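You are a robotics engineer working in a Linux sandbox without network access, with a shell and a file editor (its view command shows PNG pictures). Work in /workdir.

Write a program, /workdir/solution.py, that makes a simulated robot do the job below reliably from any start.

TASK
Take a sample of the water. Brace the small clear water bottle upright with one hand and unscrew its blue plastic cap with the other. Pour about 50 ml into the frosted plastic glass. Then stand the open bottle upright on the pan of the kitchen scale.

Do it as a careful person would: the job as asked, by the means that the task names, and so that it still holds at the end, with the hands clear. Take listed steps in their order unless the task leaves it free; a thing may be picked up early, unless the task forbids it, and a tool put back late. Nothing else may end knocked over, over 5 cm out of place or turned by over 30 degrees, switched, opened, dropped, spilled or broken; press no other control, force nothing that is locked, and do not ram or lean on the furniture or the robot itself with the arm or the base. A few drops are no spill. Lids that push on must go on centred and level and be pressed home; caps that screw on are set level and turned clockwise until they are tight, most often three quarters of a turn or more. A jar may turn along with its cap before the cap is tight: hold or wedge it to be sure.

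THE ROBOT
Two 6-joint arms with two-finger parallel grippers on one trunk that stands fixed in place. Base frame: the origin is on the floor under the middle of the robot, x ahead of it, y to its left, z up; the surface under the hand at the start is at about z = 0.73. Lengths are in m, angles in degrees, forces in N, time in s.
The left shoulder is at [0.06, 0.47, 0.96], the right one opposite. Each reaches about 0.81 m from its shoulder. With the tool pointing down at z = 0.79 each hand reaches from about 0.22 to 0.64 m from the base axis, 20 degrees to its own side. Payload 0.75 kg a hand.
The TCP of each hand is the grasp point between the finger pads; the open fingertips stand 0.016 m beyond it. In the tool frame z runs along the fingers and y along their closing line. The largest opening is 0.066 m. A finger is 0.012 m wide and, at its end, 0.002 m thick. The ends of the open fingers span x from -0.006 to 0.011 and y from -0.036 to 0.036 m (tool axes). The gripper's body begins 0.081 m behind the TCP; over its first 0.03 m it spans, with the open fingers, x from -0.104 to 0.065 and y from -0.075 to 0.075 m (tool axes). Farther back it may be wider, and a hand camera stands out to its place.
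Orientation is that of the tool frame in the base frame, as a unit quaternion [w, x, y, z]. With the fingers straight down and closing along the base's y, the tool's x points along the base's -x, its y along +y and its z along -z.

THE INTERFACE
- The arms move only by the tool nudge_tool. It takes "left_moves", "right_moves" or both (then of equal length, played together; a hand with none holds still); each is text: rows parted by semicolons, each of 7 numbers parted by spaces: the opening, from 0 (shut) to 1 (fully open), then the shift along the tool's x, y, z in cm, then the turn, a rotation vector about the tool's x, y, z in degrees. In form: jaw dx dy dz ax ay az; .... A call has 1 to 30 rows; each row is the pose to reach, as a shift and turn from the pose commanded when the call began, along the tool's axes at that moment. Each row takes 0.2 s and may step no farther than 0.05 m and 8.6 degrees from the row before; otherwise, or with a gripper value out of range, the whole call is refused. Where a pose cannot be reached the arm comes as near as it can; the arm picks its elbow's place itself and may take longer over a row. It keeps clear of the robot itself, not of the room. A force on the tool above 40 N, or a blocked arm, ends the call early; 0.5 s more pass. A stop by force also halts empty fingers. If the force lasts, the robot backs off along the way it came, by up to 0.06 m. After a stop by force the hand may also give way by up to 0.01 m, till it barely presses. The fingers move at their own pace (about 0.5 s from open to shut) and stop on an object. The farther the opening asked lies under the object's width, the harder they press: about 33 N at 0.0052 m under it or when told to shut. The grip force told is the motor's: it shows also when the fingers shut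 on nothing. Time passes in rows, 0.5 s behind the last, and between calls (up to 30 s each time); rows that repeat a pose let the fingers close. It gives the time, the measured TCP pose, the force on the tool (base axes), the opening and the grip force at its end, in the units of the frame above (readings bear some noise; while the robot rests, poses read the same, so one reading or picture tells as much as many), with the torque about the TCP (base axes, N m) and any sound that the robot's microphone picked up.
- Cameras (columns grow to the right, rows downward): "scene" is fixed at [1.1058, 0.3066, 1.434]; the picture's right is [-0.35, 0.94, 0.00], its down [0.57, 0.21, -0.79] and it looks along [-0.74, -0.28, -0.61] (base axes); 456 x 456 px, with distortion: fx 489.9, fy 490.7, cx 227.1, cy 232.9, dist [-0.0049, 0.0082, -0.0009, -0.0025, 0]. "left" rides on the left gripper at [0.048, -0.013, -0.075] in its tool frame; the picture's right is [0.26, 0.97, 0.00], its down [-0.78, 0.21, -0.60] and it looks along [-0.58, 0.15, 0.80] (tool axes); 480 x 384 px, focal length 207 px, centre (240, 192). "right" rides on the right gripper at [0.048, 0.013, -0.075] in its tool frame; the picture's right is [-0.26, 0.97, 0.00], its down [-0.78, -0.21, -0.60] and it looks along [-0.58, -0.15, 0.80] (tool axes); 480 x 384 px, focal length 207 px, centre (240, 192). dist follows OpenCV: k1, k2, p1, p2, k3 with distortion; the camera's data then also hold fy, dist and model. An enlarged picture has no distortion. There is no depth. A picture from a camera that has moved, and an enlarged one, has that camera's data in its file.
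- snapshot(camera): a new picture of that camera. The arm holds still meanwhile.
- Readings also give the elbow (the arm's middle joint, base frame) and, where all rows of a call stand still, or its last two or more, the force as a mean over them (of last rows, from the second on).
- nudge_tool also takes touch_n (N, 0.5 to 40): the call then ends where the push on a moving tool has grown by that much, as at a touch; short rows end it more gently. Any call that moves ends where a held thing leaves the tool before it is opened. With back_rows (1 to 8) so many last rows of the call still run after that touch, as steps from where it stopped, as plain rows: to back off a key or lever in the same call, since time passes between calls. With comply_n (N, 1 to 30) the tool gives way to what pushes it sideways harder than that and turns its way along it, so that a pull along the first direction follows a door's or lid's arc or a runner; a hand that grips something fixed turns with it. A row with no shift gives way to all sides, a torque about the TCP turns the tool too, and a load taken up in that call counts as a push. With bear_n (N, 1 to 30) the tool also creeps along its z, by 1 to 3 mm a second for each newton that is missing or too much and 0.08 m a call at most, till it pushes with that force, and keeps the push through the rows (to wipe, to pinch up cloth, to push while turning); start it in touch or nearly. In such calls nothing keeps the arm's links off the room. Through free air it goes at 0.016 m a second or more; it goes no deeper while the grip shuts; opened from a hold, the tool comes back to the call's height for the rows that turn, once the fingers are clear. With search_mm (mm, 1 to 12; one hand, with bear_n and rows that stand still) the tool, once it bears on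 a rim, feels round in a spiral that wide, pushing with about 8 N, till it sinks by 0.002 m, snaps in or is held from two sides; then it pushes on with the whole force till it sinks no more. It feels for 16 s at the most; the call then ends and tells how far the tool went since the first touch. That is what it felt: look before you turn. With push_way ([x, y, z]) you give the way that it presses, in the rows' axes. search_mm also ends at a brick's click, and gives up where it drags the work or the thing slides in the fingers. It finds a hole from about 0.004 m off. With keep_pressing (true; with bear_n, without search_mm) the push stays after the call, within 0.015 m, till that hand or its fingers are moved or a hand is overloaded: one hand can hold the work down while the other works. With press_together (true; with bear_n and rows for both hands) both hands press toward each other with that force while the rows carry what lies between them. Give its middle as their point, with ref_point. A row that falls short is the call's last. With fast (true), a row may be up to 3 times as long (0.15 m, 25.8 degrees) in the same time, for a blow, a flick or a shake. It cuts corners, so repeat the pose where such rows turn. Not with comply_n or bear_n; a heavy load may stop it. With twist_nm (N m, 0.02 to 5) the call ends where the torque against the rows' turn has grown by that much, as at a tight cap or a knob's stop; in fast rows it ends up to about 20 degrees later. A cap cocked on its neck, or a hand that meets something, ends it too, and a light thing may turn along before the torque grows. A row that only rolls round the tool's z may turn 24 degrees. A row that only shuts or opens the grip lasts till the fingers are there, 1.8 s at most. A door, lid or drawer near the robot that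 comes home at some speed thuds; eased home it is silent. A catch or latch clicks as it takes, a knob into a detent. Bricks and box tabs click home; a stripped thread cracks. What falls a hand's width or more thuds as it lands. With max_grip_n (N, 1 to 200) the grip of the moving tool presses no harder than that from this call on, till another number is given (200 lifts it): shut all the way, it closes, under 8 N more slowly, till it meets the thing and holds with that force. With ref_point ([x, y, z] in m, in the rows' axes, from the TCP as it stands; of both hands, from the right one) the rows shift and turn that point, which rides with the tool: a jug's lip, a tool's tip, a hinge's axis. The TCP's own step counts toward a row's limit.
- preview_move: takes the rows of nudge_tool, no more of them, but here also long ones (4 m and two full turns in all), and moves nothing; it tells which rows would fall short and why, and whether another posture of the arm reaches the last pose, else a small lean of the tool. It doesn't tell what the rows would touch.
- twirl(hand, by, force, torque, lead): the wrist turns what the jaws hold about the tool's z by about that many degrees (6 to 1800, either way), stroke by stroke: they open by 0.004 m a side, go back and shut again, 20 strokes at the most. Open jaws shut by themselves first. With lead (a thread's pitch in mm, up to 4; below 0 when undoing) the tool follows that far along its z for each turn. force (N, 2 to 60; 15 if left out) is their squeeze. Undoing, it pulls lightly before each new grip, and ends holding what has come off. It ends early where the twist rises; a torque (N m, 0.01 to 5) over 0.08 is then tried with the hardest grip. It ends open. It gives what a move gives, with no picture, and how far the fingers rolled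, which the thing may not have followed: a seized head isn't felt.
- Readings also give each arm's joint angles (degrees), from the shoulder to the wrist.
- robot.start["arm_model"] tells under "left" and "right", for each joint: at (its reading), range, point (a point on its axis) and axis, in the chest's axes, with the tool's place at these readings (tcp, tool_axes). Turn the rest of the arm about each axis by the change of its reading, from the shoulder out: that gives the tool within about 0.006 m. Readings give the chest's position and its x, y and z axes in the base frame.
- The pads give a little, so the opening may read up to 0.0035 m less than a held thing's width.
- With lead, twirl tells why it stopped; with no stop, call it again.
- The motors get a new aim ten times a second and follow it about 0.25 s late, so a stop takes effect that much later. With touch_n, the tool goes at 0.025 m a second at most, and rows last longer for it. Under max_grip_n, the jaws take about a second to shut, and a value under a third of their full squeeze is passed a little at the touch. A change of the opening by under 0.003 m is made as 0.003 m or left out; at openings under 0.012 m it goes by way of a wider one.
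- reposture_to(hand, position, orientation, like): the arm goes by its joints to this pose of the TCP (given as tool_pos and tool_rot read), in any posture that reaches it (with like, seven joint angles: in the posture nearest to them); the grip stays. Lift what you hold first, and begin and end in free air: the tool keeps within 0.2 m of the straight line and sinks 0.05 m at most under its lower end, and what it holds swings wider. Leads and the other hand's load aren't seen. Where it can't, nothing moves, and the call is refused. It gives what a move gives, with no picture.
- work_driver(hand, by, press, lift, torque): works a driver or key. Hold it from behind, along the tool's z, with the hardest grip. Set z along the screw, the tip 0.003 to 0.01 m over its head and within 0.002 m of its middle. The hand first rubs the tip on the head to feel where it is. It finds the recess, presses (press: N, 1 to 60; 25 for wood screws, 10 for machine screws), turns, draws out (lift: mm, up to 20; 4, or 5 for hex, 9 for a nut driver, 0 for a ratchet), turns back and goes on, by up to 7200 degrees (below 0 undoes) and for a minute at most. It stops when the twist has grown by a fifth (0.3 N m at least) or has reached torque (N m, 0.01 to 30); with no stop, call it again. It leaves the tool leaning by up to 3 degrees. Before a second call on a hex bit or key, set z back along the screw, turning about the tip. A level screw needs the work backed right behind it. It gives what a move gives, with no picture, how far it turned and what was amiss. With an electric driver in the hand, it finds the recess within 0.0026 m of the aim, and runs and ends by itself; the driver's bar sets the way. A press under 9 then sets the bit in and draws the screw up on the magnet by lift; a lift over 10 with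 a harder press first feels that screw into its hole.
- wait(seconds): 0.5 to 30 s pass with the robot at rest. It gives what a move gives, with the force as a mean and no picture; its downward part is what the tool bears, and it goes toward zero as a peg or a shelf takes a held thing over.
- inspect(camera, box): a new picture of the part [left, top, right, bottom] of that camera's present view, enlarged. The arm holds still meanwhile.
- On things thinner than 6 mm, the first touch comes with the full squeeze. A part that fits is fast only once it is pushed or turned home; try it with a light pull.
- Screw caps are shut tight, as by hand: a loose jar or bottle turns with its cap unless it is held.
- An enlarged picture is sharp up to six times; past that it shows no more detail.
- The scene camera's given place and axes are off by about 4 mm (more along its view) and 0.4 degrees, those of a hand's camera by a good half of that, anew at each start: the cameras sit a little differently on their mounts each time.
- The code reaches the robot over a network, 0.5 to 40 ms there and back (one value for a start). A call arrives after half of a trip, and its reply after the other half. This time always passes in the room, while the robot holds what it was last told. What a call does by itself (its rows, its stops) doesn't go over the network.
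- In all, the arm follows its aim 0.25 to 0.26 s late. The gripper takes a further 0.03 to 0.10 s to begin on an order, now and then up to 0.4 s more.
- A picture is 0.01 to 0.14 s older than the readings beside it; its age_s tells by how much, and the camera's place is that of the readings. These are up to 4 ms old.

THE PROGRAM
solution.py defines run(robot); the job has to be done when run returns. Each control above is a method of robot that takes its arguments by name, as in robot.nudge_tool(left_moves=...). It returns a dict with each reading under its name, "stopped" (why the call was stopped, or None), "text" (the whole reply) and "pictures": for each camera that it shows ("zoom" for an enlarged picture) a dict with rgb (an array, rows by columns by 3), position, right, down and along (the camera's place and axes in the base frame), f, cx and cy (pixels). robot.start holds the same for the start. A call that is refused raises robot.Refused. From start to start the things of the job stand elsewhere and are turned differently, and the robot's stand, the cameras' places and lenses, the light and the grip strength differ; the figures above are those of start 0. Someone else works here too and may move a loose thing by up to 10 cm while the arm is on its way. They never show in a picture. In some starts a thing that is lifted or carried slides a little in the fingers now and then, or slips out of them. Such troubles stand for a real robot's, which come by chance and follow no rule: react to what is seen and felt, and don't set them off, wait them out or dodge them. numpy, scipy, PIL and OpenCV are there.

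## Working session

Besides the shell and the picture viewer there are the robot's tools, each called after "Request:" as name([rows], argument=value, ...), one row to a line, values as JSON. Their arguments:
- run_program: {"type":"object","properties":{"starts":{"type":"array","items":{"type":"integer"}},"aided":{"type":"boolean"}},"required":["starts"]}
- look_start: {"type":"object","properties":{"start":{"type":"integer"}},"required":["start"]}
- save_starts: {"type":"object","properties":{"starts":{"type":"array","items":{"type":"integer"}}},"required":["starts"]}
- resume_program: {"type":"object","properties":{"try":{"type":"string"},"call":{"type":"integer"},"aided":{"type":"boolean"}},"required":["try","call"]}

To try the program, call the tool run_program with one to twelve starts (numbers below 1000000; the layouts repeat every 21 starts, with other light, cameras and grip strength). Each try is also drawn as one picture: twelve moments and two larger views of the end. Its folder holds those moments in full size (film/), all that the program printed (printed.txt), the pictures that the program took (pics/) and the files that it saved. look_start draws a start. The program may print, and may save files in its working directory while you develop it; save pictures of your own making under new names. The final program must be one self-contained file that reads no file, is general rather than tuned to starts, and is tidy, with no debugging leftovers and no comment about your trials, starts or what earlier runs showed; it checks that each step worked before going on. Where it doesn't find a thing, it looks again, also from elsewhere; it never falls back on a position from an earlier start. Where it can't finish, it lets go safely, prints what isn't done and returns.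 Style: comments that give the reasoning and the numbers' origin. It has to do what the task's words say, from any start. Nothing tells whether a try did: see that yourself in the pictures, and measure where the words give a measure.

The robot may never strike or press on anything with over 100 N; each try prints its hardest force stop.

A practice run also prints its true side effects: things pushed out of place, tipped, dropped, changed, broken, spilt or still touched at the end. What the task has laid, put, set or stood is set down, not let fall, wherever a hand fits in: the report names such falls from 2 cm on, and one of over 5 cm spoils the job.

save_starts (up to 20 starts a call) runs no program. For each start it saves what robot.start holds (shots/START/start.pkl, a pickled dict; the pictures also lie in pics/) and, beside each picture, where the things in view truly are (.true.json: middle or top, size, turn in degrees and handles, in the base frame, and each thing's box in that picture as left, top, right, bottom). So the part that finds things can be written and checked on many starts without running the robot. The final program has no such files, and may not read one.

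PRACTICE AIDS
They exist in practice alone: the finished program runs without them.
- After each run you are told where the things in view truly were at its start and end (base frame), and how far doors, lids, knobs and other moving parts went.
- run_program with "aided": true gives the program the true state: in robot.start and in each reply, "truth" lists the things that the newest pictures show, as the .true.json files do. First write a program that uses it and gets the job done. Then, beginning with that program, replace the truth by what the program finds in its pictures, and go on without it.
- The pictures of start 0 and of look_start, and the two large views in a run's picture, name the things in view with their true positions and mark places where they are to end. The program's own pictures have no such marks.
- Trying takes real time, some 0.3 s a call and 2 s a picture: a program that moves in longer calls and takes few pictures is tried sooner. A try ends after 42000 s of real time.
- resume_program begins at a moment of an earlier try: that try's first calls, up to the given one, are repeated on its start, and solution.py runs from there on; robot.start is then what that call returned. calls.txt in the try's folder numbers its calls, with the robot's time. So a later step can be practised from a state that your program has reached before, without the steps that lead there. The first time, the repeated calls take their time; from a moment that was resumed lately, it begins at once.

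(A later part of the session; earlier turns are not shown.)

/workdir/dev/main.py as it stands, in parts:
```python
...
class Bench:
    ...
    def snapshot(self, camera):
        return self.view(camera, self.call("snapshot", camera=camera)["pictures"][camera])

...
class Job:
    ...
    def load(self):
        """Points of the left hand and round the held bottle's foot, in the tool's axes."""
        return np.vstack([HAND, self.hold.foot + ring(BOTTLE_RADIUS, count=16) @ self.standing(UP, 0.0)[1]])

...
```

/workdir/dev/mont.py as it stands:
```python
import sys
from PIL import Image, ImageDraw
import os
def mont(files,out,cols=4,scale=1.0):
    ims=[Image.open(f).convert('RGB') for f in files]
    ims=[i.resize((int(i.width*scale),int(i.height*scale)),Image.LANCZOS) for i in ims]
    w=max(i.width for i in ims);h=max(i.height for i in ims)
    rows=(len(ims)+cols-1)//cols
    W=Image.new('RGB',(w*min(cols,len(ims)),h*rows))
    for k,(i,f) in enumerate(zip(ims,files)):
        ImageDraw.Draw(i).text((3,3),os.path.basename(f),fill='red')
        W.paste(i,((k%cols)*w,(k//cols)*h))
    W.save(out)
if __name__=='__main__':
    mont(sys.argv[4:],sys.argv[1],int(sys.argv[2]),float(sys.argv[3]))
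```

View /tmp/c.png

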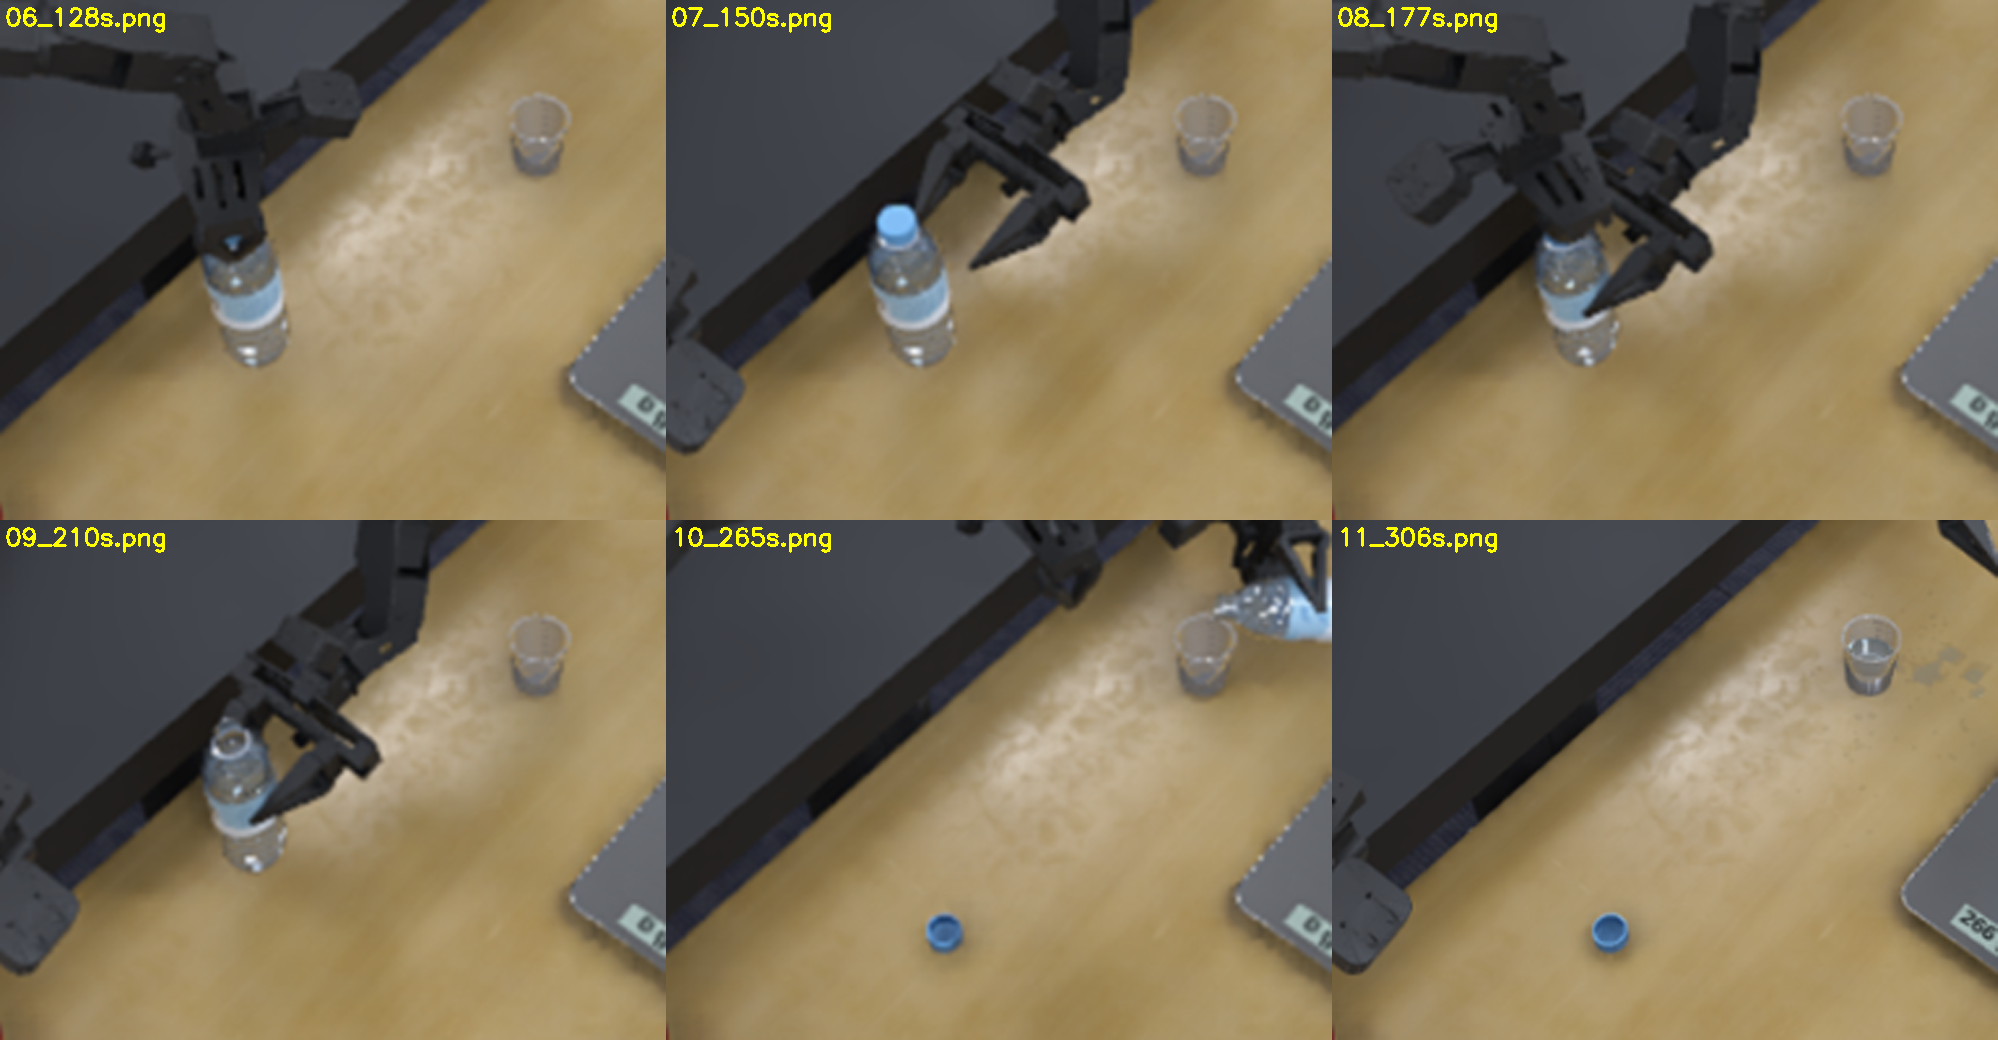

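```bash
cd /workdir/runs/045_start220/pics && python - <<'EOF'
import json,glob
for n in ('183_left','187_left','190_left','191_zoom','197_zoom','198_right','199_zoom','207_zoom','210_left','211_zoom','216_zoom','217_left','219_zoom'):
    j=json.load(open(n+'.json')); print(n,[round(x,3) for x in j['position']],round(j['f']))
EOF
python /workdir/dev/mont.py /tmp/c.png 3 1.2 183_left.png 190_left.png 191_zoom.png 197_zoom.png 198_right.png 216_zoom.png
```

```text
183_left [0.27, -0.074, 0.79] 207
187_left [0.269, -0.071, 0.818] 207
190_left [0.269, -0.072, 0.894] 207
191_zoom [0.839, -0.525, 1.855] 3515
197_zoom [0.268, -0.023, 1.047] 716
198_right [0.268, -0.023, 1.047] 207
199_zoom [0.268, -0.023, 1.047] 1045
207_zoom [0.839, -0.525, 1.855] 3515
210_left [0.354, 0.285, 0.903] 207
211_zoom [0.839, -0.525, 1.855] 3515
216_zoom [0.268, -0.022, 1.049] 716
217_left [0.349, 0.284, 0.894] 207
219_zoom [0.268, -0.022, 1.049] 1186
```

View /tmp/c.png

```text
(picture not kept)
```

View /workdir/runs/045_start220/film/09_210s.png

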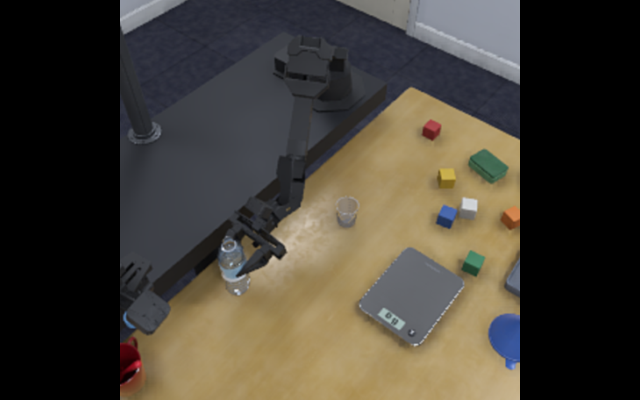

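```bash
cd /workdir && cat src/c_arm.py src/e_bench.py
```

```text
# ---------------------------------------------------------------------------------- the arms

JOINTS = [0, 1, 3, 4, 5, 6]  # the third of the seven joints told is a dummy
WRIST_PITCH = 4

# Friction holds a joint till its command is this far ahead (half the width of its dead band).
# These are the low ends of what the readings show, since too much would overshoot.
DEAD_BAND = np.radians([0.1, 0.9, 0.35, 0.15, 0.2, 0.15])
SAG = np.radians([0.0, -1.2, 0.0, 0.0, 0.0, 0.0])  # the middle of that band under the arm's weight
SAG_RANGE = np.radians([[-1.5, -4.6, -2.5, -1.5, -1.5, -1.5], [1.5, 0.0, 1.0, 1.5, 1.5, 1.5]])  # from empty to loaded
STILL = np.radians(0.12)  # a joint that is to move less than this keeps its side of the band


class Interrupted(Unfinished):
    """A step was cut short and may be begun again."""


class Overloaded(Interrupted):
    """A move was stopped by the force reading."""


class Unreachable(Interrupted):
    """A move cannot be made from here."""


class Arm:
    """One arm, commanded in true poses: the readings' errors and the joints' lag are made up for."""

    def __init__(self, bench, side):
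        self.bench, self.side = bench, side
        start = bench.robot.start
        model, chest = start["arm_model"][side], np.array(start["chest position"])
        self.zero, self.limits = np.radians(model["at"])[JOINTS], np.radians(model["range"])[JOINTS]
        self.pivots, self.spins = np.array(model["point"])[JOINTS] + chest, unit(np.array(model["axis"])[JOINTS])
        self.tcp = np.array(model["tcp"]) + chest
        self.tool = Rotation.from_matrix(np.transpose(model["tool_axes"])).as_matrix()
        self.shoulder = self.pivots[1]
        self.error = np.zeros(len(ARM_SPREAD))  # kept up to date by Calibration
        self.read(start)
        self.aim, self.sag, self.way = self.joints, SAG.copy(), np.zeros(6)
        self.commanded, self.opening = None, 1.0
        view, (place, axes) = View(start["pictures"][side]), self.chain(self.joints)[:2]
        self.eye, self.eye_axes = (view.position - place) @ axes, axes.T @ view.axes

    def read(self, reply):
        """Take in the readings. The joints are told to 0.1 degree only; the pose refines them."""
        w, x, y, z = reply[self.side + "_tool_rot"]
        self.joints = self.inverse(np.array(reply[self.side + "_tool_pos"]),
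                                   Rotation.from_quat([x, y, z, w]).as_matrix(),
                                   np.radians(reply[self.side + "_joint angles"])[JOINTS])[0]
        self.gap, self.force = reply[self.side + "_finger_gap"], reply[self.side + "_contact_force"]

    def chain(self, joints, error=None):
        """The tool's place and axes, and each joint's axis and pivot: as read, or with an error."""
        turn, shift = np.eye(3), np.zeros(3)
        if error is not None:
            joints, turn = joints + error[:6], rotation([error[6], error[7], 0])
            shift = self.shoulder - turn @ self.shoulder + error[8:11]
        spins, pivots = np.empty((6, 3)), np.empty((6, 3))
        for i in range(6):
            spins[i], pivots[i] = turn @ self.spins[i], turn @ self.pivots[i] + shift
            turn = turn @ rotation(self.spins[i] * (joints[i] - self.zero[i]))
            shift = pivots[i] - turn @ self.pivots[i]
        return turn @ self.tcp + shift, turn @ self.tool, spins, pivots

    def inverse(self, place, axes, joints, error=None):
        """Joints for a pose by damped least squares, and what is left over (a radian as 0.2 m)."""
        for _ in range(40):
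            at, turned, spins, pivots = self.chain(joints, error)
            miss = np.append(place - at, 0.2 * cv2.Rodrigues(axes @ turned.T)[0])
            if np.linalg.norm(miss) < 3e-5:
                break
            jacobian = np.vstack([np.cross(spins, at - pivots).T, 0.2 * spins.T])
            step = jacobian.T @ np.linalg.solve(jacobian @ jacobian.T + 2e-5 * np.eye(6), miss)
            joints = np.clip(joints + step * min(1.0, 0.4 / np.abs(step).max()), *self.limits.T)
        return joints, np.linalg.norm(miss)

    def pose(self, joints=None):
        """The tool's true place and axes, now or at given joints."""
        return self.chain(self.joints if joints is None else joints, self.error)[:2]

    def bearing(self, point):
        return azimuth_of(point - self.shoulder)

    def posture(self, point, wrist_pitch, roll=0.0):
        """Rough joints for reaching toward a point, to start a search from."""
        return np.radians([self.bearing(point) * np.sign(self.spins[0, 2]), 25, 95, 0, wrist_pitch,
                           roll * np.sign(self.spins[5] @ self.tool[:, 2])])

    def from_above(self, place, pitch=90.0, roll=0.0, spare=0.0):
        """Joints that point the tool down and outward at a place, the wrist rolled left; or None."""
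        path = self.solve([(place, tool_axes(self.bearing(place), pitch))], self.posture(place, 60), spare)
        if path is None:
            return None
        _, axes, spins, _ = self.chain(path[0])
        return np.append(path[0][:5], np.radians(roll) * -np.sign(spins[5] @ axes[:, 2]))

    def solve(self, poses, seed=None, spare=0.0):
        """Joints for a row of true poses, or None unless all can be followed in one posture.

        The robot drops rows where the wrist or the elbow is nearly straight, so both keep 12
        degrees from that; spare adds to the margins when a plan has to allow for corrections.
        """
        joints, path = self.aim if seed is None else seed, []
        bent = np.sign(joints[WRIST_PITCH])
        for place, axes in poses:
            joints, miss = self.inverse(place, axes, joints, self.error)
            room = np.degrees(np.minimum(joints - self.limits[:, 0], self.limits[:, 1] - joints))
            if (miss > 5e-4 or room.min() < 3 + spare / 2 or room[2] < 12 + spare
                    or np.degrees(joints[WRIST_PITCH]) * bent < 12 + spare):
                return None
            path.append(joints)
        return path

    def play(self, path, free=True):
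        """Go through these joint angles, and take a move through free air up again if force stops it.

        At a long stretch the joints' friction alone can read as the 40 N that stop a move.
        """
        for _ in range(2 if free else 0):
            try:
                self.steer(path, free)
                return
            except Overloaded:
                path = path[np.argmin(np.abs(path - self.joints).max(axis=1)):]
        self.steer(path, free)

    def steer(self, path, free):
        """Go through these joint angles, one to a row, with the command ahead by each joint's lag.

        Only a move in free air tells of that lag; what one in touch misses by is left alone.
        """
        if self.commanded is None:
            self.swing(self.joints)
        began, steady, steps, pose = self.joints, self.joints if free else self.aim, [], self.commanded
        for joints in path:
            moving = np.abs(joints - steady) > STILL
            self.way = np.where(moving, np.sign(joints - steady), self.way)
            steady = np.where(moving, joints, steady)
            # Crossing the dead band lengthens a row, which may step 0.05 m and 8.6 degrees at most.
            steps += between(pose, self.chain(joints + self.sag + self.way * DEAD_BAND)[:2], 0.048, 8.3)
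            pose = steps[-1]
        self.aim = path[-1]
        for first in range(0, len(steps), 30):
            self.send(steps[first:first + 30])
        # What a joint has missed by shows its sag, if it has moved or is yet to start moving.
        miss = self.aim - self.joints
        telling = (miss * self.way > 0) | ((self.joints - began) * self.way > STILL)
        self.sag = np.clip(self.sag + 0.8 * miss * telling * free, *SAG_RANGE)

    def send(self, poses, **options):
        origin, frame = self.commanded
        rows = [[self.opening, *(100 * (place - origin) @ frame), *np.degrees(rotation_vector(frame.T @ axes))]
                for place, axes in poses]
        text = "; ".join(" ".join(f"{value:.3f}" for value in row) for row in rows)
        reply = self.bench.call("nudge_tool", **{self.side + "_moves": text}, **options)
        self.commanded = poses[-1]
        # Under load and at full reach the tool trails by up to 7 cm; more means that rows were dropped.
        astray = np.linalg.norm(self.chain(self.joints)[0] - poses[-1][0]) > 0.1
        self.check(reply["stopped"] or ("it fell short" if astray else None))

    def check(self, stopped):
        if stopped:
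            self.commanded, self.aim = None, self.joints
            raise (Overloaded if "force" in stopped else Interrupted)(f"the {self.side} arm stopped: {stopped}")

    def swing(self, joints):
        """Go by the joints, through a straight wrist if need be; this also resets the command."""
        place, axes = self.chain(joints + self.sag)[:2]
        x, y, z, w = Rotation.from_matrix(axes).as_quat().tolist()
        reply = self.bench.call("reposture_to", hand=self.side, position=place.tolist(), orientation=[w, x, y, z],
                                like=np.insert(np.degrees(joints), 2, 0.0).tolist())
        self.check(reply["stopped"])
        self.commanded, self.aim, self.way = (place, axes), joints, np.zeros(6)

    def follow(self, poses, hold=1, free=True):
        path = self.solve(poses)
        if path is None:
            raise Unreachable(f"the {self.side} arm cannot reach {np.round(poses[-1][0], 2)}")
        self.play(path + path[-1:] * hold, free)

    def move(self, place, axes=None, step=0.025, turn=6.0, free=True):
        """Go straight to a true pose, by at most step and turn in each row of 0.2 s."""
        start = self.pose(self.aim)
        self.follow(between(start, (place, start[1] if axes is None else axes), step, turn), free=free)

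    def shift(self, offset, step=0.025, free=True):
        self.move(self.pose(self.aim)[0] + offset, step=step, free=free)

    def glide(self, joints):
        """Go by the joints without changing posture, which takes the tool round the shoulder."""
        count = int(np.degrees(np.abs(joints - self.aim) * [2.2, 2.2, 1.6, 1, 1, 1]).max() / 7) + 1
        self.play(list(np.linspace(self.aim, joints, count + 1)[1:]) + [joints])

    def off_aim(self):
        return self.pose()[0] - self.pose(self.aim)[0]

    def settle(self, within=0.0012):
        """Repeat the aim till the joints have come to it."""
        for _ in range(6):
            if np.linalg.norm(self.off_aim()) < within and np.abs(self.joints - self.aim).max() < 0.012:
                return
            self.play([self.aim] * 2)

    def sink(self):
        """Press on while friction holds the tool well above its aim; going down, that reads as 12 N at most."""
        for _ in range(4):
            if self.off_aim()[2] > 0.012 and self.force[2] < 12:
                self.play([self.aim] * 2)

    def fingers(self, opening, rows, **options):
        """Move the fingers with the arm's command left as it is."""
        if self.commanded is None:
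            self.swing(self.joints)
        self.opening = opening
        self.send([self.commanded] * rows, **options)

    def grip(self, force):
        self.fingers(0.0, 8, max_grip_n=force)  # that takes 1 s under a force limit, and may begin 0.5 s late

    def release(self):
        self.fingers(1.0, 5)


def between(start, end, step, turn):
    """Poses along the straight way from one pose to another, the last one included."""
    shift, spin = end[0] - start[0], rotation_vector(end[1] @ start[1].T)
    count = int(max(np.linalg.norm(shift) / step, np.degrees(np.linalg.norm(spin)) / turn)) + 1
    return [(start[0] + shift * k / count, rotation(spin * k / count) @ start[1]) for k in range(1, count + 1)]


# ---------------------------------------------------------------------------------- looking round

SAFE_HEIGHT = TABLE + 0.30  # clears the bottle by 9 cm, which allows for an uncalibrated hand
OUTLINE_RADIUS = {"cap": CAP_RADIUS, "glass": GLASS_RIM_RADIUS, "scale": SCALE_LENGTH / 2}


class Lost(Unfinished):
    """No camera shows a thing."""


class Bench:
    """The robot, and what it knows of the table."""

    def __init__(self, robot):
        self.robot, self.clock = robot, robot.start["time_s"] - time.process_time()
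        self.left, self.right = Arm(self, "left"), Arm(self, "right")
        self.arms = {"left": self.left, "right": self.right}
        self.calibration = Calibration(self.arms)
        self.where = self.calibration.where
        self.first = {name: self.view(name, picture) for name, picture in robot.start["pictures"].items()}
        self.overviews = list(self.first.values())

    def call(self, control, **arguments):
        try:
            reply = getattr(self.robot, control)(**arguments)
        except self.robot.Refused as refusal:
            raise Interrupted(f"{control} was refused: {refusal}") from None
        self.clock += 0.02  # a middling trip over the network; pictures come without the time
        if "time_s" in reply:
            self.clock = reply["time_s"] - time.process_time()
            for arm in self.arms.values():
                arm.read(reply)
        return reply

    @property
    def now(self):
        """The room's time, which runs on while the program computes."""
        return self.clock + time.process_time()

    def pause(self, seconds):
        time.sleep(seconds)
        self.clock += seconds

    def view(self, camera, picture):
        view = View(picture, camera)
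        if camera in self.arms:  # the arm may have crept since its last reading
            arm = self.arms[camera]
            axes = view.read_axes @ arm.eye_axes.T
            view.joints = arm.inverse(view.read_position - axes @ arm.eye, axes, arm.joints)[0]
        return self.calibration.correct(view)

    def outlook(self, camera, joints=None):
        """A camera's geometry, now or at given joints, without taking a picture."""
        view = copy.copy(self.first[camera])
        if camera in self.arms:
            arm = self.arms[camera]
            view.joints = arm.joints if joints is None else joints
            place, axes = arm.chain(view.joints)[:2]
            view.read_position, view.read_axes = place + axes @ arm.eye, axes @ arm.eye_axes
        return self.calibration.correct(view)

    def snapshot(self, camera):
        return self.view(camera, self.call("snapshot", camera=camera)["pictures"][camera])

    def close_up(self, camera, point, half):
        """An enlarged picture that reaches half to each side of a point; None if that is out of view."""
        view = self.outlook(camera)
        if not view.shows(point):
            return None
        pixel, reach = view.project(point), max(half * view.f / view.depth(point), 24)
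        box = np.clip([pixel - reach, pixel + reach], 0, view.size).astype(int).ravel().tolist()
        return self.view(camera, self.call("inspect", camera=camera, box=box)["pictures"]["zoom"])

    def in_sight(self, arm, joints, thing):
        """Whether the hand's camera would show the thing whole, past or between the open fingers."""
        points = self.where(thing) + ring(OUTLINE_RADIUS[thing] + 0.012, count=8)
        place, axes = arm.pose(joints)
        rays = (points - place) @ axes - arm.eye
        at_tips = arm.eye + rays * (FINGERTIP[2] - arm.eye[2]) / np.maximum(rays[:, 2:], 1e-4)
        free = (np.abs(at_tips[:, 1]) < FINGERTIP[1] - 0.003) | (at_tips[:, 0] > FINGERTIP[0] + 0.006)
        return np.all(free & self.outlook(arm.side, joints).shows(points))

    def sight(self, camera, thing, near=None, half=0.05):
        """Look for a thing round a place, by default its last one, and take the sighting in."""
        last = self.where(thing) if thing in self.calibration.spots else None
        near = last if near is None else near
        view = self.close_up(camera, near, OUTLINE_RADIUS[thing] + half + 0.01)
        point = None if view is None else find(view, thing, near, half, last)
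        if point is not None:
            self.calibration.add(view, thing, point)
        return point is not None

    def search(self, camera, thing, view=None):
        """Look for a thing at its last place, then as far round that as two moves of 10 cm may take it."""
        known = thing in self.calibration.spots
        if known and self.sight(camera, thing):
            return True
        middle, half = (self.where(thing)[:2], np.full(2, 0.2)) if known else (REACH_MIDDLE, REACH_HALF)
        tried = []
        for guess in GUESS[thing](view or self.snapshot(camera), middle, half):
            if len(tried) < 4 and np.all(np.abs(guess[:2] - middle) < half) and all(
                    gap_on_table(guess, other) > 0.03 for other in tried):
                if self.sight(camera, thing, guess):
                    return True
                tried.append(guess)
        # From afar the glass's rim is finer than a pixel, and only enlarged pictures show it.
        tiles = level_grid(middle + 0.1, half, LEVEL[thing], 0.2).reshape(-1, 3)
        return thing == "glass" and any(self.sight(camera, thing, tile, 0.11) for tile in
                                        tiles[np.argsort(gap_on_table(tiles, np.append(middle, 0)))])

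    def locate(self, thing, arms, view=None):
        """Find a thing with the scene camera, or else from above with these free hands."""
        if self.search("scene", thing, view):
            return
        for arm in arms:
            inward = arm.bearing(np.append(REACH_MIDDLE, 0))
            if thing in self.calibration.spots:
                inward = arm.bearing(self.where(thing))
            for swivel, reach, pitch in ((0, 0.45, 90), (0, 0.58, 65), (-22, 0.5, 75), (22, 0.5, 75)):
                place = np.append((arm.shoulder + reach * heading(inward + swivel))[:2], SAFE_HEIGHT + 0.04)
                joints = arm.from_above(place, pitch)
                if joints is not None and self.clear_of_other_hand(arm, place):
                    arm.glide(joints)
                    if self.search(arm.side, thing):
                        self.park(arm)
                        return
            self.park(arm)
        raise Lost(f"the {thing} is nowhere to be seen")

    def clear_of_other_hand(self, arm, place):
        """A hand with its camera reaches 0.13 m from its axis."""
        other = self.left if arm is self.right else self.right
        return gap_on_table(place, other.pose()[0]) > 0.29

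    def park(self, arm):
        """Raise a hand that points down and draw it in, where it hides least from the scene camera."""
        place, axes = arm.pose(arm.aim)
        raised = np.append(place[:2], SAFE_HEIGHT)
        if place[2] < SAFE_HEIGHT - 0.03 and arm.solve([(raised, axes)]):
            arm.move(raised)
        eye, outward = self.outlook("scene").position, np.sign(arm.shoulder[1])
        lines = [unit(self.where(thing) - eye) for thing in self.calibration.spots] or [unit(UP * TABLE - eye)]

        def openness(joints):
            place, _, _, pivots = arm.chain(joints)
            parts = np.array([place, (place + pivots[4]) / 2, pivots[4], pivots[3], pivots[2]]) - eye
            return min(0.17, min(np.linalg.norm(np.cross(parts, line), axis=1).min() for line in lines))

        places = [np.append((arm.shoulder + 0.3 * heading(outward * swivel))[:2], SAFE_HEIGHT + 0.02)
                  for swivel in (-10, 15, 40, 65)]
        arm.glide(max((arm.from_above(place) for place in places), key=openness))

    def survey(self, arm, views):
        """Calibrate a hand by looking at cap and glass from the postures that tell the most."""
        cap, glass = arm.bearing(self.where("cap")), arm.bearing(self.where("glass"))
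        choices = []
        for bearing, (reach, pitch) in itertools.product(
                np.linspace(min(cap, glass) - 10, max(cap, glass) + 10, 5),
                ((0.32, 90), (0.42, 90), (0.51, 90), (0.45, 65), (0.6, 65))):
            place = np.append((arm.shoulder + reach * heading(bearing))[:2], SAFE_HEIGHT)
            joints = arm.from_above(place, pitch, spare=5)
            if joints is not None and self.clear_of_other_hand(arm, place):
                choices += [np.append(joints[:5], np.radians(roll)) for roll in range(-135, 136, 45)]
        for _ in range(views + 3):
            seen = [[thing for thing in ("cap", "glass") if self.in_sight(arm, joints, thing)] for joints in choices]
            best = np.argmax([self.calibration.worth(arm, *choice) for choice in zip(choices, seen)])
            arm.glide(choices.pop(best))
            self.overviews.append(self.snapshot(arm.side))
            self.calibration.add_fingertips(self.overviews[-1])
            found = False
            for thing in seen[best]:
                # The fixed camera first: a thing that someone has moved must not pass for an arm's error.
                self.sight("scene", thing, half=0.11)
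                found |= self.sight(arm.side, thing, half=0.07)
            views -= found
            if views == 0:
                self.park(arm)
                return
        raise Unfinished(f"the {arm.side} camera does not show cap and glass well enough to guide the hand")


class FreeTable:
    """Where the table is bare: some picture shows wood there. Anything else counts as a thing."""

    CELL = 0.01

    def __init__(self, bench):
        self.glass = bench.where("glass")
        self.grid = level_grid(REACH_MIDDLE, REACH_HALF + 0.1, TABLE, self.CELL)
        bare = np.zeros(self.grid.shape[:2], bool)
        for view in bench.overviews:
            _, warmth, seen = table_colours(bench.calibration.correct(view), self.grid)
            near = np.linalg.norm(self.grid - view.position, axis=-1) < (2.0 if view.camera == "scene" else 0.65)
            bare |= seen & near & (warmth > 0.5) & (warmth < 1.45)  # yellow paint is twice as warm
        # The bottle is going to leave its spot, and glass and scale are reckoned with by their shapes.
        bare |= (gap_on_table(self.grid, bench.where("cap")) < 0.06) | (gap_on_table(self.grid, self.glass) < 0.05)
        bare = cv2.morphologyEx(np.uint8(bare), cv2.MORPH_CLOSE, np.ones((2, 2), np.uint8))
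        low = bare | (gap_on_table(self.grid, bench.where("scale")) < 0.165)
        self.to_any, self.to_tall = (cv2.distanceTransform(mask, cv2.DIST_L2, 5) * self.CELL for mask in (bare, low))

    def look_up(self, distances, points):
        cells = np.round((points[..., :2] - self.grid[0, 0, :2]) / self.CELL).astype(int)
        cells = np.clip(cells, 0, np.array(distances.shape) - 1)
        return distances[cells[..., 0], cells[..., 1]]

    def room(self, points):
        """How far it is from points on the table to the nearest thing."""
        return np.minimum(self.look_up(self.to_any, points), gap_on_table(points, self.glass) - GLASS_RIM_RADIUS)

    def clearance(self, points):
        """How near points in the air come to anything; things not known are taken as 5 cm high."""
        x, z = points[:, 0], points[:, 2]
        return min(np.min(z - LEVEL["scale"]),
                   np.maximum(x - 0.19, z - 0.855).min(),  # the robot's own platform
                   np.maximum(gap_on_table(points, self.glass) - GLASS_RIM_RADIUS, z - LEVEL["glass"]).min(),
                   np.maximum(self.look_up(self.to_tall, points) - self.CELL, z - TABLE - 0.05).min())


def box_points(x, y, z):
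    return np.array(list(itertools.product(*(np.linspace(low, high, int((high - low) / 0.03) + 2)
                                             for low, high in (x, y, z)))))


# Fingers, their rail, the camera, the bracket that stands out opposite, and the wrist, in tool axes.
HAND = np.vstack([box_points((-0.012, 0.012), (-0.05, 0.05), (-0.06, 0.016)),
                  box_points((-0.026, 0.026), (-0.075, 0.075), (-0.111, -0.06)),
                  box_points((0.026, 0.065), (-0.026, 0.026), (-0.1, -0.07)),
                  box_points((-0.104, -0.04), (-0.03, 0.03), (-0.135, -0.081)),
                  box_points((-0.035, 0.035), (-0.04, 0.04), (-0.24, -0.13))])
```

```bash
cd /workdir && cp -r src src_045 && cat > solution.py <<'EOF'
import cv2, numpy as np
def run(robot):
    def say(tag, r):
        print(tag, r["time_s"], r["right_tool_pos"], r["right_finger_gap"], r["right_finger_force"], r["right_contact_force"], r["stopped"], [l for l in r["text"].splitlines() if "sound" in l or "hear" in l])
    def shot(tag):
        cv2.imwrite(f"x_{tag}.png", robot.snapshot(camera="right")["pictures"]["right"]["rgb"][..., ::-1])
    say("start", robot.start); shot("0_before")
    say("open", robot.nudge_tool(right_moves="; ".join(["1 0 0 0 0 0 0"] * 5))); shot("1_open")
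    say("up", robot.nudge_tool(right_moves="1 0 0 -1 0 0 0; 1 0 0 -2 0 0 0; 1 0 0 -3 0 0 0; 1 0 0 -3 0 0 0")); shot("2_up")
    say("up", robot.nudge_tool(right_moves="1 0 0 -1 0 0 0; 1 0 0 -2 0 0 0; 1 0 0 -3 0 0 0; 1 0 0 -3 0 0 0")); shot("3_up")
EOF
cat src/b_see.py | sed -n 1,175p; cat src/d_cal.py
```

```text
# ---------------------------------------------------------------------------------- seeing

DARK = np.log(50)  # in log green: the robot is darker than this, the table is lighter even in shade


class View:
    """A picture as a pinhole camera sees it, with that camera's place and axes."""

    def __init__(self, picture, camera=None):
        self.camera, self.joints, self.age = camera, None, picture.get("age_s", 0.0)
        self.rgb, self.f = np.asarray(picture["rgb"]), picture["f"]
        self.centre = np.array([picture["cx"], picture["cy"]])
        if picture.get("dist") is not None:
            cx, cy = self.centre
            lens = np.array([[self.f, 0, cx], [0, picture["fy"], cy], [0, 0, 1]])
            ideal = np.array([[self.f, 0, cx], [0, self.f, cy], [0, 0, 1]])
            self.rgb = cv2.undistort(self.rgb, lens, np.array(picture["dist"]), None, ideal)
        self.size = np.array(self.rgb.shape[1::-1])
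        # As the robot reports them; Calibration.correct puts the true ones beside them.
        self.read_position = self.position = np.array(picture["position"], float)
        self.read_axes = self.axes = np.column_stack([picture[k] for k in ("right", "down", "along")])

    def depth(self, points):
        return (points - self.position) @ self.axes[:, 2]

    def project(self, points):
        local = (points - self.position) @ self.axes
        return self.centre + self.f * local[..., :2] / np.maximum(local[..., 2:], 1e-4)

    def ray(self, pixel):
        """The line of sight through a pixel, scaled to a depth of 1."""
        return self.axes @ np.append((pixel - self.centre) / self.f, 1.0)

    def shows(self, points):
        pixels = self.project(points)
        return np.all((pixels > 1) & (pixels < self.size - 1), axis=-1)

    def logs(self, blur=0.7):
        """Log colour, in which shade and exposure only add a constant."""
        return np.log(cv2.GaussianBlur(self.rgb.astype(np.float32), (0, 0), blur) + 6)


def sample(image, pixels):
    """The image at a 2-D array of pixel positions; a pixel's middle lies at a half."""
    return cv2.remap(image, np.float32(pixels - 0.5), None, cv2.INTER_LINEAR,
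                     borderMode=cv2.BORDER_REPLICATE)


def peaks(score, count, apart):
    """Indices of the highest separate maxima of a map."""
    highest = cv2.dilate(score, np.ones((apart, apart), np.uint8))
    found = np.argwhere((score >= highest) & (score > 0))
    return found[np.argsort(-score[tuple(found.T)])[:count]]


def cylinder_outline(sight, radius, height):
    """The outline of an upright cylinder that is seen along sight, as offsets from its middle.

    The underside is left out, because the bottle hides it.
    """
    spread = np.degrees(np.arccos(min(1.0, radius / max(np.hypot(*sight[:2]), 1e-6))))  # of the visible wall
    back = 360 - spread if -sight[2] > height / 2 else -spread  # round the far rim if the top shows
    near, top = np.linspace(-spread, spread, 40), np.linspace(spread, back, 80)
    angles = np.radians(azimuth_of(-sight) + np.append(near, top))
    return np.column_stack([radius * np.cos(angles), radius * np.sin(angles),
                            np.repeat([-height / 2, height / 2], [len(near), len(top)])])


def fit_outline(view, image, outline, point, response, floor):
    """Shift a known closed outline in space till it lies on the picture's edges.

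    response turns colour profiles across the outline into edge strengths. The outline's apparent
    size gives its distance. Returns its place and the share of it that was found.
    """
    closed = np.vstack([outline, outline[:1]])
    run = np.append(0, np.cumsum(np.linalg.norm(np.diff(view.project(point + closed), axis=0), axis=1)))
    outline = np.column_stack([np.interp(np.linspace(0, run[-1], 48, endpoint=False), run, c) for c in closed.T])
    for reach in (0.35, 0.2, 0.12):  # in half widths of the outline, as the fit closes in
        pixels = view.project(point + outline)
        radius = np.ptp(pixels, axis=0).max() / 2
        if not 3 < radius < view.size.max():
            return point, 0.0
        normals = unit(np.roll(pixels, 1, axis=0) - np.roll(pixels, -1, axis=0)) @ [[0, 1], [-1, 0]]
        normals *= np.sign(np.sum(normals * (pixels - pixels.mean(axis=0))))  # outward
        step = max(0.35, radius / 80)
        count = int(max(reach * radius, 2.0) / step)
        width = int(round(max(0.07 * radius, 1.4) / step))  # of a blurred edge, in steps
        offsets = np.arange(-count - width, count + width + 1) * step
        profiles = sample(image, pixels[:, None] + normals[:, None] * offsets[:, None])
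        strength = response(profiles[:, :-2 * width], profiles[:, width:-width], profiles[:, 2 * width:])
        strength = cv2.GaussianBlur(strength, (0, 1), width / 2)
        found = (strength.max(axis=1) > floor) & view.shows(point + outline)
        if found.sum() < 12:
            return point, 0.0
        edges = np.sum(pixels * normals, axis=1) + offsets[width + strength.argmax(axis=1)]
        slack = max(0.5, 0.025 * radius)

        def misses(place):
            return (np.sum(view.project(place + outline) * normals, axis=1) - edges)[found]

        point = least_squares(misses, point, x_scale=1e-3, loss="cauchy", f_scale=slack, max_nfev=15).x
    return point, np.sum(np.abs(misses(point)) < 1.5 * slack) / len(outline)


def cap_colour(view):
    """How much each pixel is of the cap's sky blue, from 0 to 0.7.

    In log colour the cap has 0.55 to 1.1 more blue than red, and green lies about two thirds of
    the way up to blue. The label is paler; other blue things have far less green. Where bright
    light clips the blue, the green stands in for it.
    """
    red, green, blue = np.moveaxis(view.logs(), 2, 0)
    depth = np.maximum(blue - red, (green - red) / 0.64 * (blue > np.log(230)))
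    return np.clip(depth - 2.5 * np.abs(green - red - 0.64 * depth), 0, 0.7) * (blue > np.log(70))


def guess_cap(view, middle, half):
    """Rough places of cap-sized patches of the cap's colour, the bluest first."""
    colour = cap_colour(view)
    for floor in (0.5, 0.35, 0.24):
        mask = cv2.morphologyEx(np.uint8(colour > floor), cv2.MORPH_OPEN, np.ones((3, 3), np.uint8))
        _, _, stats, centres = cv2.connectedComponentsWithStats(mask)
        for index in 1 + np.argsort(-stats[1:, cv2.CC_STAT_AREA])[:12]:
            area, ray = stats[index, cv2.CC_STAT_AREA], view.ray(centres[index] + 0.5)
            # The cap shows about 7 cm2, which tells a patch's distance roughly. From high above,
            # or from below, where the bottle hides half of it, its level tells that better.
            sight = ray * view.f * np.sqrt(7e-4 / area)
            drop = LEVEL["cap"] - view.position[2]
            if area > 20 and abs(sight[2] - drop) < 0.03 + 0.5 * abs(drop):
                yield view.position + (sight if -0.3 < drop < 0.08 else sight * drop / sight[2])


def fit_cap(view, guess):
    def edge(inner, _, outer):
        """A change of colour, weighted by how much it leads out of the cap's blue."""
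        change = np.minimum(np.linalg.norm(inner[..., :3] - outer[..., :3], axis=-1), 1.2)
        return change * np.minimum(inner[..., 3] / 0.25, 1) * (1 - np.minimum(outer[..., 3] / 0.35, 0.75))

    image = np.dstack([view.logs(), np.float32(cap_colour(view))])
    outline = cylinder_outline(guess - view.position, CAP_RADIUS, CAP_HEIGHT)
    cap, share = fit_outline(view, image, outline, guess, edge, 0.04)
    # A blue block has much the same outline, but its green lies less than half way from red to blue.
    red, green, blue, _ = np.median(sample(image, view.project(cap + ring(0.6 * CAP_RADIUS))[None])[0], axis=0)
    return cap, share * (1.0 if green - red > 0.49 * (blue - red) else 0.7)


def fit_label(view, logs, guess):
    """The label's middle, and a score up to 2: the share of its outline, and of its top that bounds teal.

    Lettering, bar code and the bottle's ribs make outlines too, but without that change of colour.
    """
    def edge(inner, _, outer):
        return np.minimum(np.linalg.norm(inner - outer, axis=-1), 0.8)

    outline = cylinder_outline(guess - view.position, LABEL_RADIUS, LABEL_HEIGHT)
    label, share = fit_outline(view, logs, outline, guess, edge, 0.08)
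    top = label + outline[outline[:, 2] > 0]
    below, above = sample(logs, view.project(np.stack([top - UP * 0.006, top + UP * 0.002]))) @ [-1, 1, 0]
    return label, share + np.mean(below - above > 0.04)


def find_label(view, middle, half):
    """Where the upright bottle's label is, within half of middle and at that height; or None."""
    logs = view.logs()
    fits = [fit_label(view, logs, guess) for guess in level_grid(middle, half, middle[2], 0.01).reshape(-1, 3)]
    fits = [fit_label(view, logs, label) for label, _ in sorted(fits, key=lambda fit: -fit[1])[:5]]
    label, score = max(fits, key=lambda fit: fit[1] * (abs(fit[0][2] - middle[2]) < 0.009))
    return label if score > 1.3 and np.all(np.abs(label - middle) < [half + 0.01, half + 0.01, 0.009]) else None


def match_mouth(view, guess, axis):
    """The middle of the open bottle's mouth, within 25 mm of a guess, and a score up to 1.

    Clear plastic has no colour of its own, so only the direction of edges counts: along the mouth
    and the flange below it. Squaring the gradient as a complex number drops its sign, and edges
# ---------------------------------------------------------------------------------- calibration

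# A hand lies up to 3 cm and 7 degrees from where it is read. That comes down to a few constants,
# whose usual sizes are: six joint zeros, the tilt (2) and shift (3) of the arm's foot, and the
# shift (3) and turn (3) of its camera on the mount. The scene camera has only a shift and a turn.
ARM_SPREAD = np.array([*np.radians([1.3, 0.5, 0.8, 3.0, 1.8, 1.5, 0.3, 0.3]), 0.005, 0.005, 0.0015,
                       *[0.0023] * 3, *np.radians([0.25] * 3)])
SCENE_SPREAD = np.array([*[0.005] * 3, *np.radians([0.4] * 3)])
FINGERTIP = np.array([0.007, 0.0337, 0.016])  # the corner of an open finger that the camera sees


def sighting_weights(sight, across, along):
    """The matrix that turns a sighting's miss into standard deviations."""
    lengthwise = np.outer(unit(sight), unit(sight))
    return (np.eye(3) - lengthwise) / across + lengthwise / along


class Calibration:
    """Finds the errors of arms and cameras, and the things' places, from all sightings together.

    The unknowns are one vector: both arms' errors, the scene camera's, and a place for each
    spot at which a thing has stood.
    """

    def __init__(self, arms):
        self.arms = arms
        self.spread = np.concatenate([ARM_SPREAD, ARM_SPREAD, SCENE_SPREAD])
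        self.prior, self.state = np.zeros(len(self.spread)), np.zeros(len(self.spread))
        self.covariance = np.diag(self.spread ** 2)
        size = len(ARM_SPREAD)
        self.part = {"left": slice(0, size), "right": slice(size, 2 * size), "scene": slice(2 * size, len(self.spread))}
        self.spots, self.sightings = {}, []

    def where(self, thing):
        return self.state[self.spots[thing]].copy()

    def camera(self, name, joints, read_position):
        """The turn that corrects a camera's axes, its true place, and how that depends on the errors.

        The last is a function that gives, for a point fixed to the camera, its shift by each error.
        """
        error, eye3 = self.state[self.part[name]], np.eye(3)
        if name == "scene":
            eye = read_position + error[:3]
            return rotation(error[3:]), eye, lambda point: np.vstack([eye3, np.cross(eye3, point - eye)]).T
        arm = self.arms[name]
        read_place, read_axes = arm.chain(joints)[:2]
        place, axes, spins, pivots = arm.chain(joints, error)
        eye = place + axes @ ((read_position - read_place) @ read_axes + error[11:14])
        return axes @ rotation(error[14:]) @ read_axes.T, eye, lambda point: np.vstack([
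            np.cross(spins, point - pivots), np.cross(eye3[:2], point - arm.shoulder), eye3,
            axes.T, np.cross(axes.T, point - eye)]).T

    def correct(self, view):
        turn, view.position, _ = self.camera(view.camera, view.joints, view.read_position)
        view.axes = turn @ view.read_axes
        return view

    def weigh(self, sighting):
        """A sighting's miss in standard deviations, and its derivative by the unknowns."""
        name, joints, read_position, sight, spot, noise = sighting
        turn, eye, sensitivity = self.camera(name, joints, read_position)
        seen, jacobian = eye + turn @ sight, np.zeros((3, len(self.state)))
        jacobian[:, self.part[name]] = sensitivity(seen)
        if isinstance(spot, slice):
            target, jacobian[:, spot] = self.state[spot], -np.eye(3)
        else:  # a point of the hand itself, which tells of the camera's mount alone
            place, axes = self.arms[name].pose(joints)
            target, jacobian[:, self.part[name].start:self.part[name].stop - 6] = place + axes @ spot, 0.0
        weights = sighting_weights(turn @ sight, *noise)
        return weights @ (seen - target), weights @ jacobian

    def sighting(self, view, point, spot):
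        """Bearings are good to about 0.2 degree, and distances, from apparent size, to 1.5%."""
        sight = view.read_axes @ ((point - view.position) @ view.axes)
        distance = np.linalg.norm(sight)
        across = np.hypot(0.0003, (0.001 if view.camera == "scene" else 0.0035) * distance)
        return view.camera, view.joints, view.read_position, sight, spot, (across, np.hypot(0.002, 0.015 * distance))

    def new_spot(self, thing, point):
        """From here on the thing stands elsewhere; only its level is known, to 1.5 mm."""
        self.spots[thing] = slice(len(self.state), len(self.state) + 3)
        point = np.append(point[:2], LEVEL[thing])
        self.prior, self.state = np.append(self.prior, point), np.append(self.state, point)
        self.spread = np.append(self.spread, [0.1, 0.1, 0.0015])
        self.solve()

    def add(self, view, thing, point):
        """Take in a sighting. One that misses by five standard deviations means the thing has moved."""
        moved = thing not in self.spots
        if not moved:
            miss, jacobian = self.weigh(self.sighting(view, point, self.spots[thing]))
            moved = miss @ np.linalg.solve(np.eye(3) + jacobian @ self.covariance @ jacobian.T, miss) > 25
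        if moved:
            self.new_spot(thing, point)
        self.sightings.append(self.sighting(view, point, self.spots[thing]))
        self.solve()

    def add_fingertips(self, view):
        """Sight the open fingers' corners: the bottle leaves them only 2 mm on either side."""
        place, axes = self.arms[view.camera].pose(view.joints)
        _, patches = cv2.connectedComponents(cv2.morphologyEx(
            np.uint8(view.rgb.max(axis=2) < 85), cv2.MORPH_OPEN, np.ones((2, 2), np.uint8)))
        for side in ([1, 1, 1], [1, -1, 1]):
            corner, beyond, inside = (view.project(place + axes @ ((FINGERTIP + off) * side)) for off in (
                np.zeros(3), [0.001, -0.0005, 0.001], [-0.003, 0.005, -0.012]))
            finger = patches[int(inside[1]), int(inside[0])]
            pixels = np.argwhere(patches == finger)[:, ::-1] + 0.5
            pixels = pixels[np.abs(pixels - corner).max(axis=1) < 25]
            if finger and len(pixels):
                tip = pixels[np.argmax(pixels @ (beyond - corner))]
                if np.linalg.norm(tip - corner) < 14:  # three times what the mount is usually off
                    seen = view.position + view.ray(tip) * view.depth(place + axes @ (FINGERTIP * side))
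                    self.sightings.append((*self.sighting(view, seen, FINGERTIP * side)[:5], (0.0005, 0.02)))
        self.solve()

    def solve(self):
        """Gauss-Newton; after the first round, sightings that do not fit lose their weight."""
        for round_number in range(3):
            normal, pull = np.diag(self.spread ** -2.0), (self.prior - self.state) / self.spread ** 2
            for sighting in self.sightings:
                miss, jacobian = self.weigh(sighting)
                new = round_number == 0 and sighting is self.sightings[-1]
                weight = 1.0 if new else 1 / (1 + miss @ miss / 12)
                normal += weight * jacobian.T @ jacobian
                pull -= weight * jacobian.T @ miss
            self.covariance = np.linalg.inv(normal)
            self.state = self.state + self.covariance @ pull
            for name, arm in self.arms.items():
                arm.error = self.state[self.part[name]]

    def worth(self, arm, joints, things):
        """How much sightings of these things from this posture would tell, in nats."""
        place, axes = arm.chain(joints)[:2]
        turn, eye, _ = self.camera(arm.side, joints, place + axes @ arm.eye)
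        rows = [np.zeros((0, len(self.state)))]
        for thing in things:
            sight = turn.T @ (self.where(thing) - eye)
            noise = np.linalg.norm(sight) * np.array([0.0035, 0.015])
            rows.append(self.weigh((arm.side, joints, place + axes @ arm.eye, sight, self.spots[thing], noise))[1])
        jacobian = np.vstack(rows)
        return np.linalg.slogdet(np.eye(len(jacobian)) + jacobian @ self.covariance @ jacobian.T)[1] / 2
```

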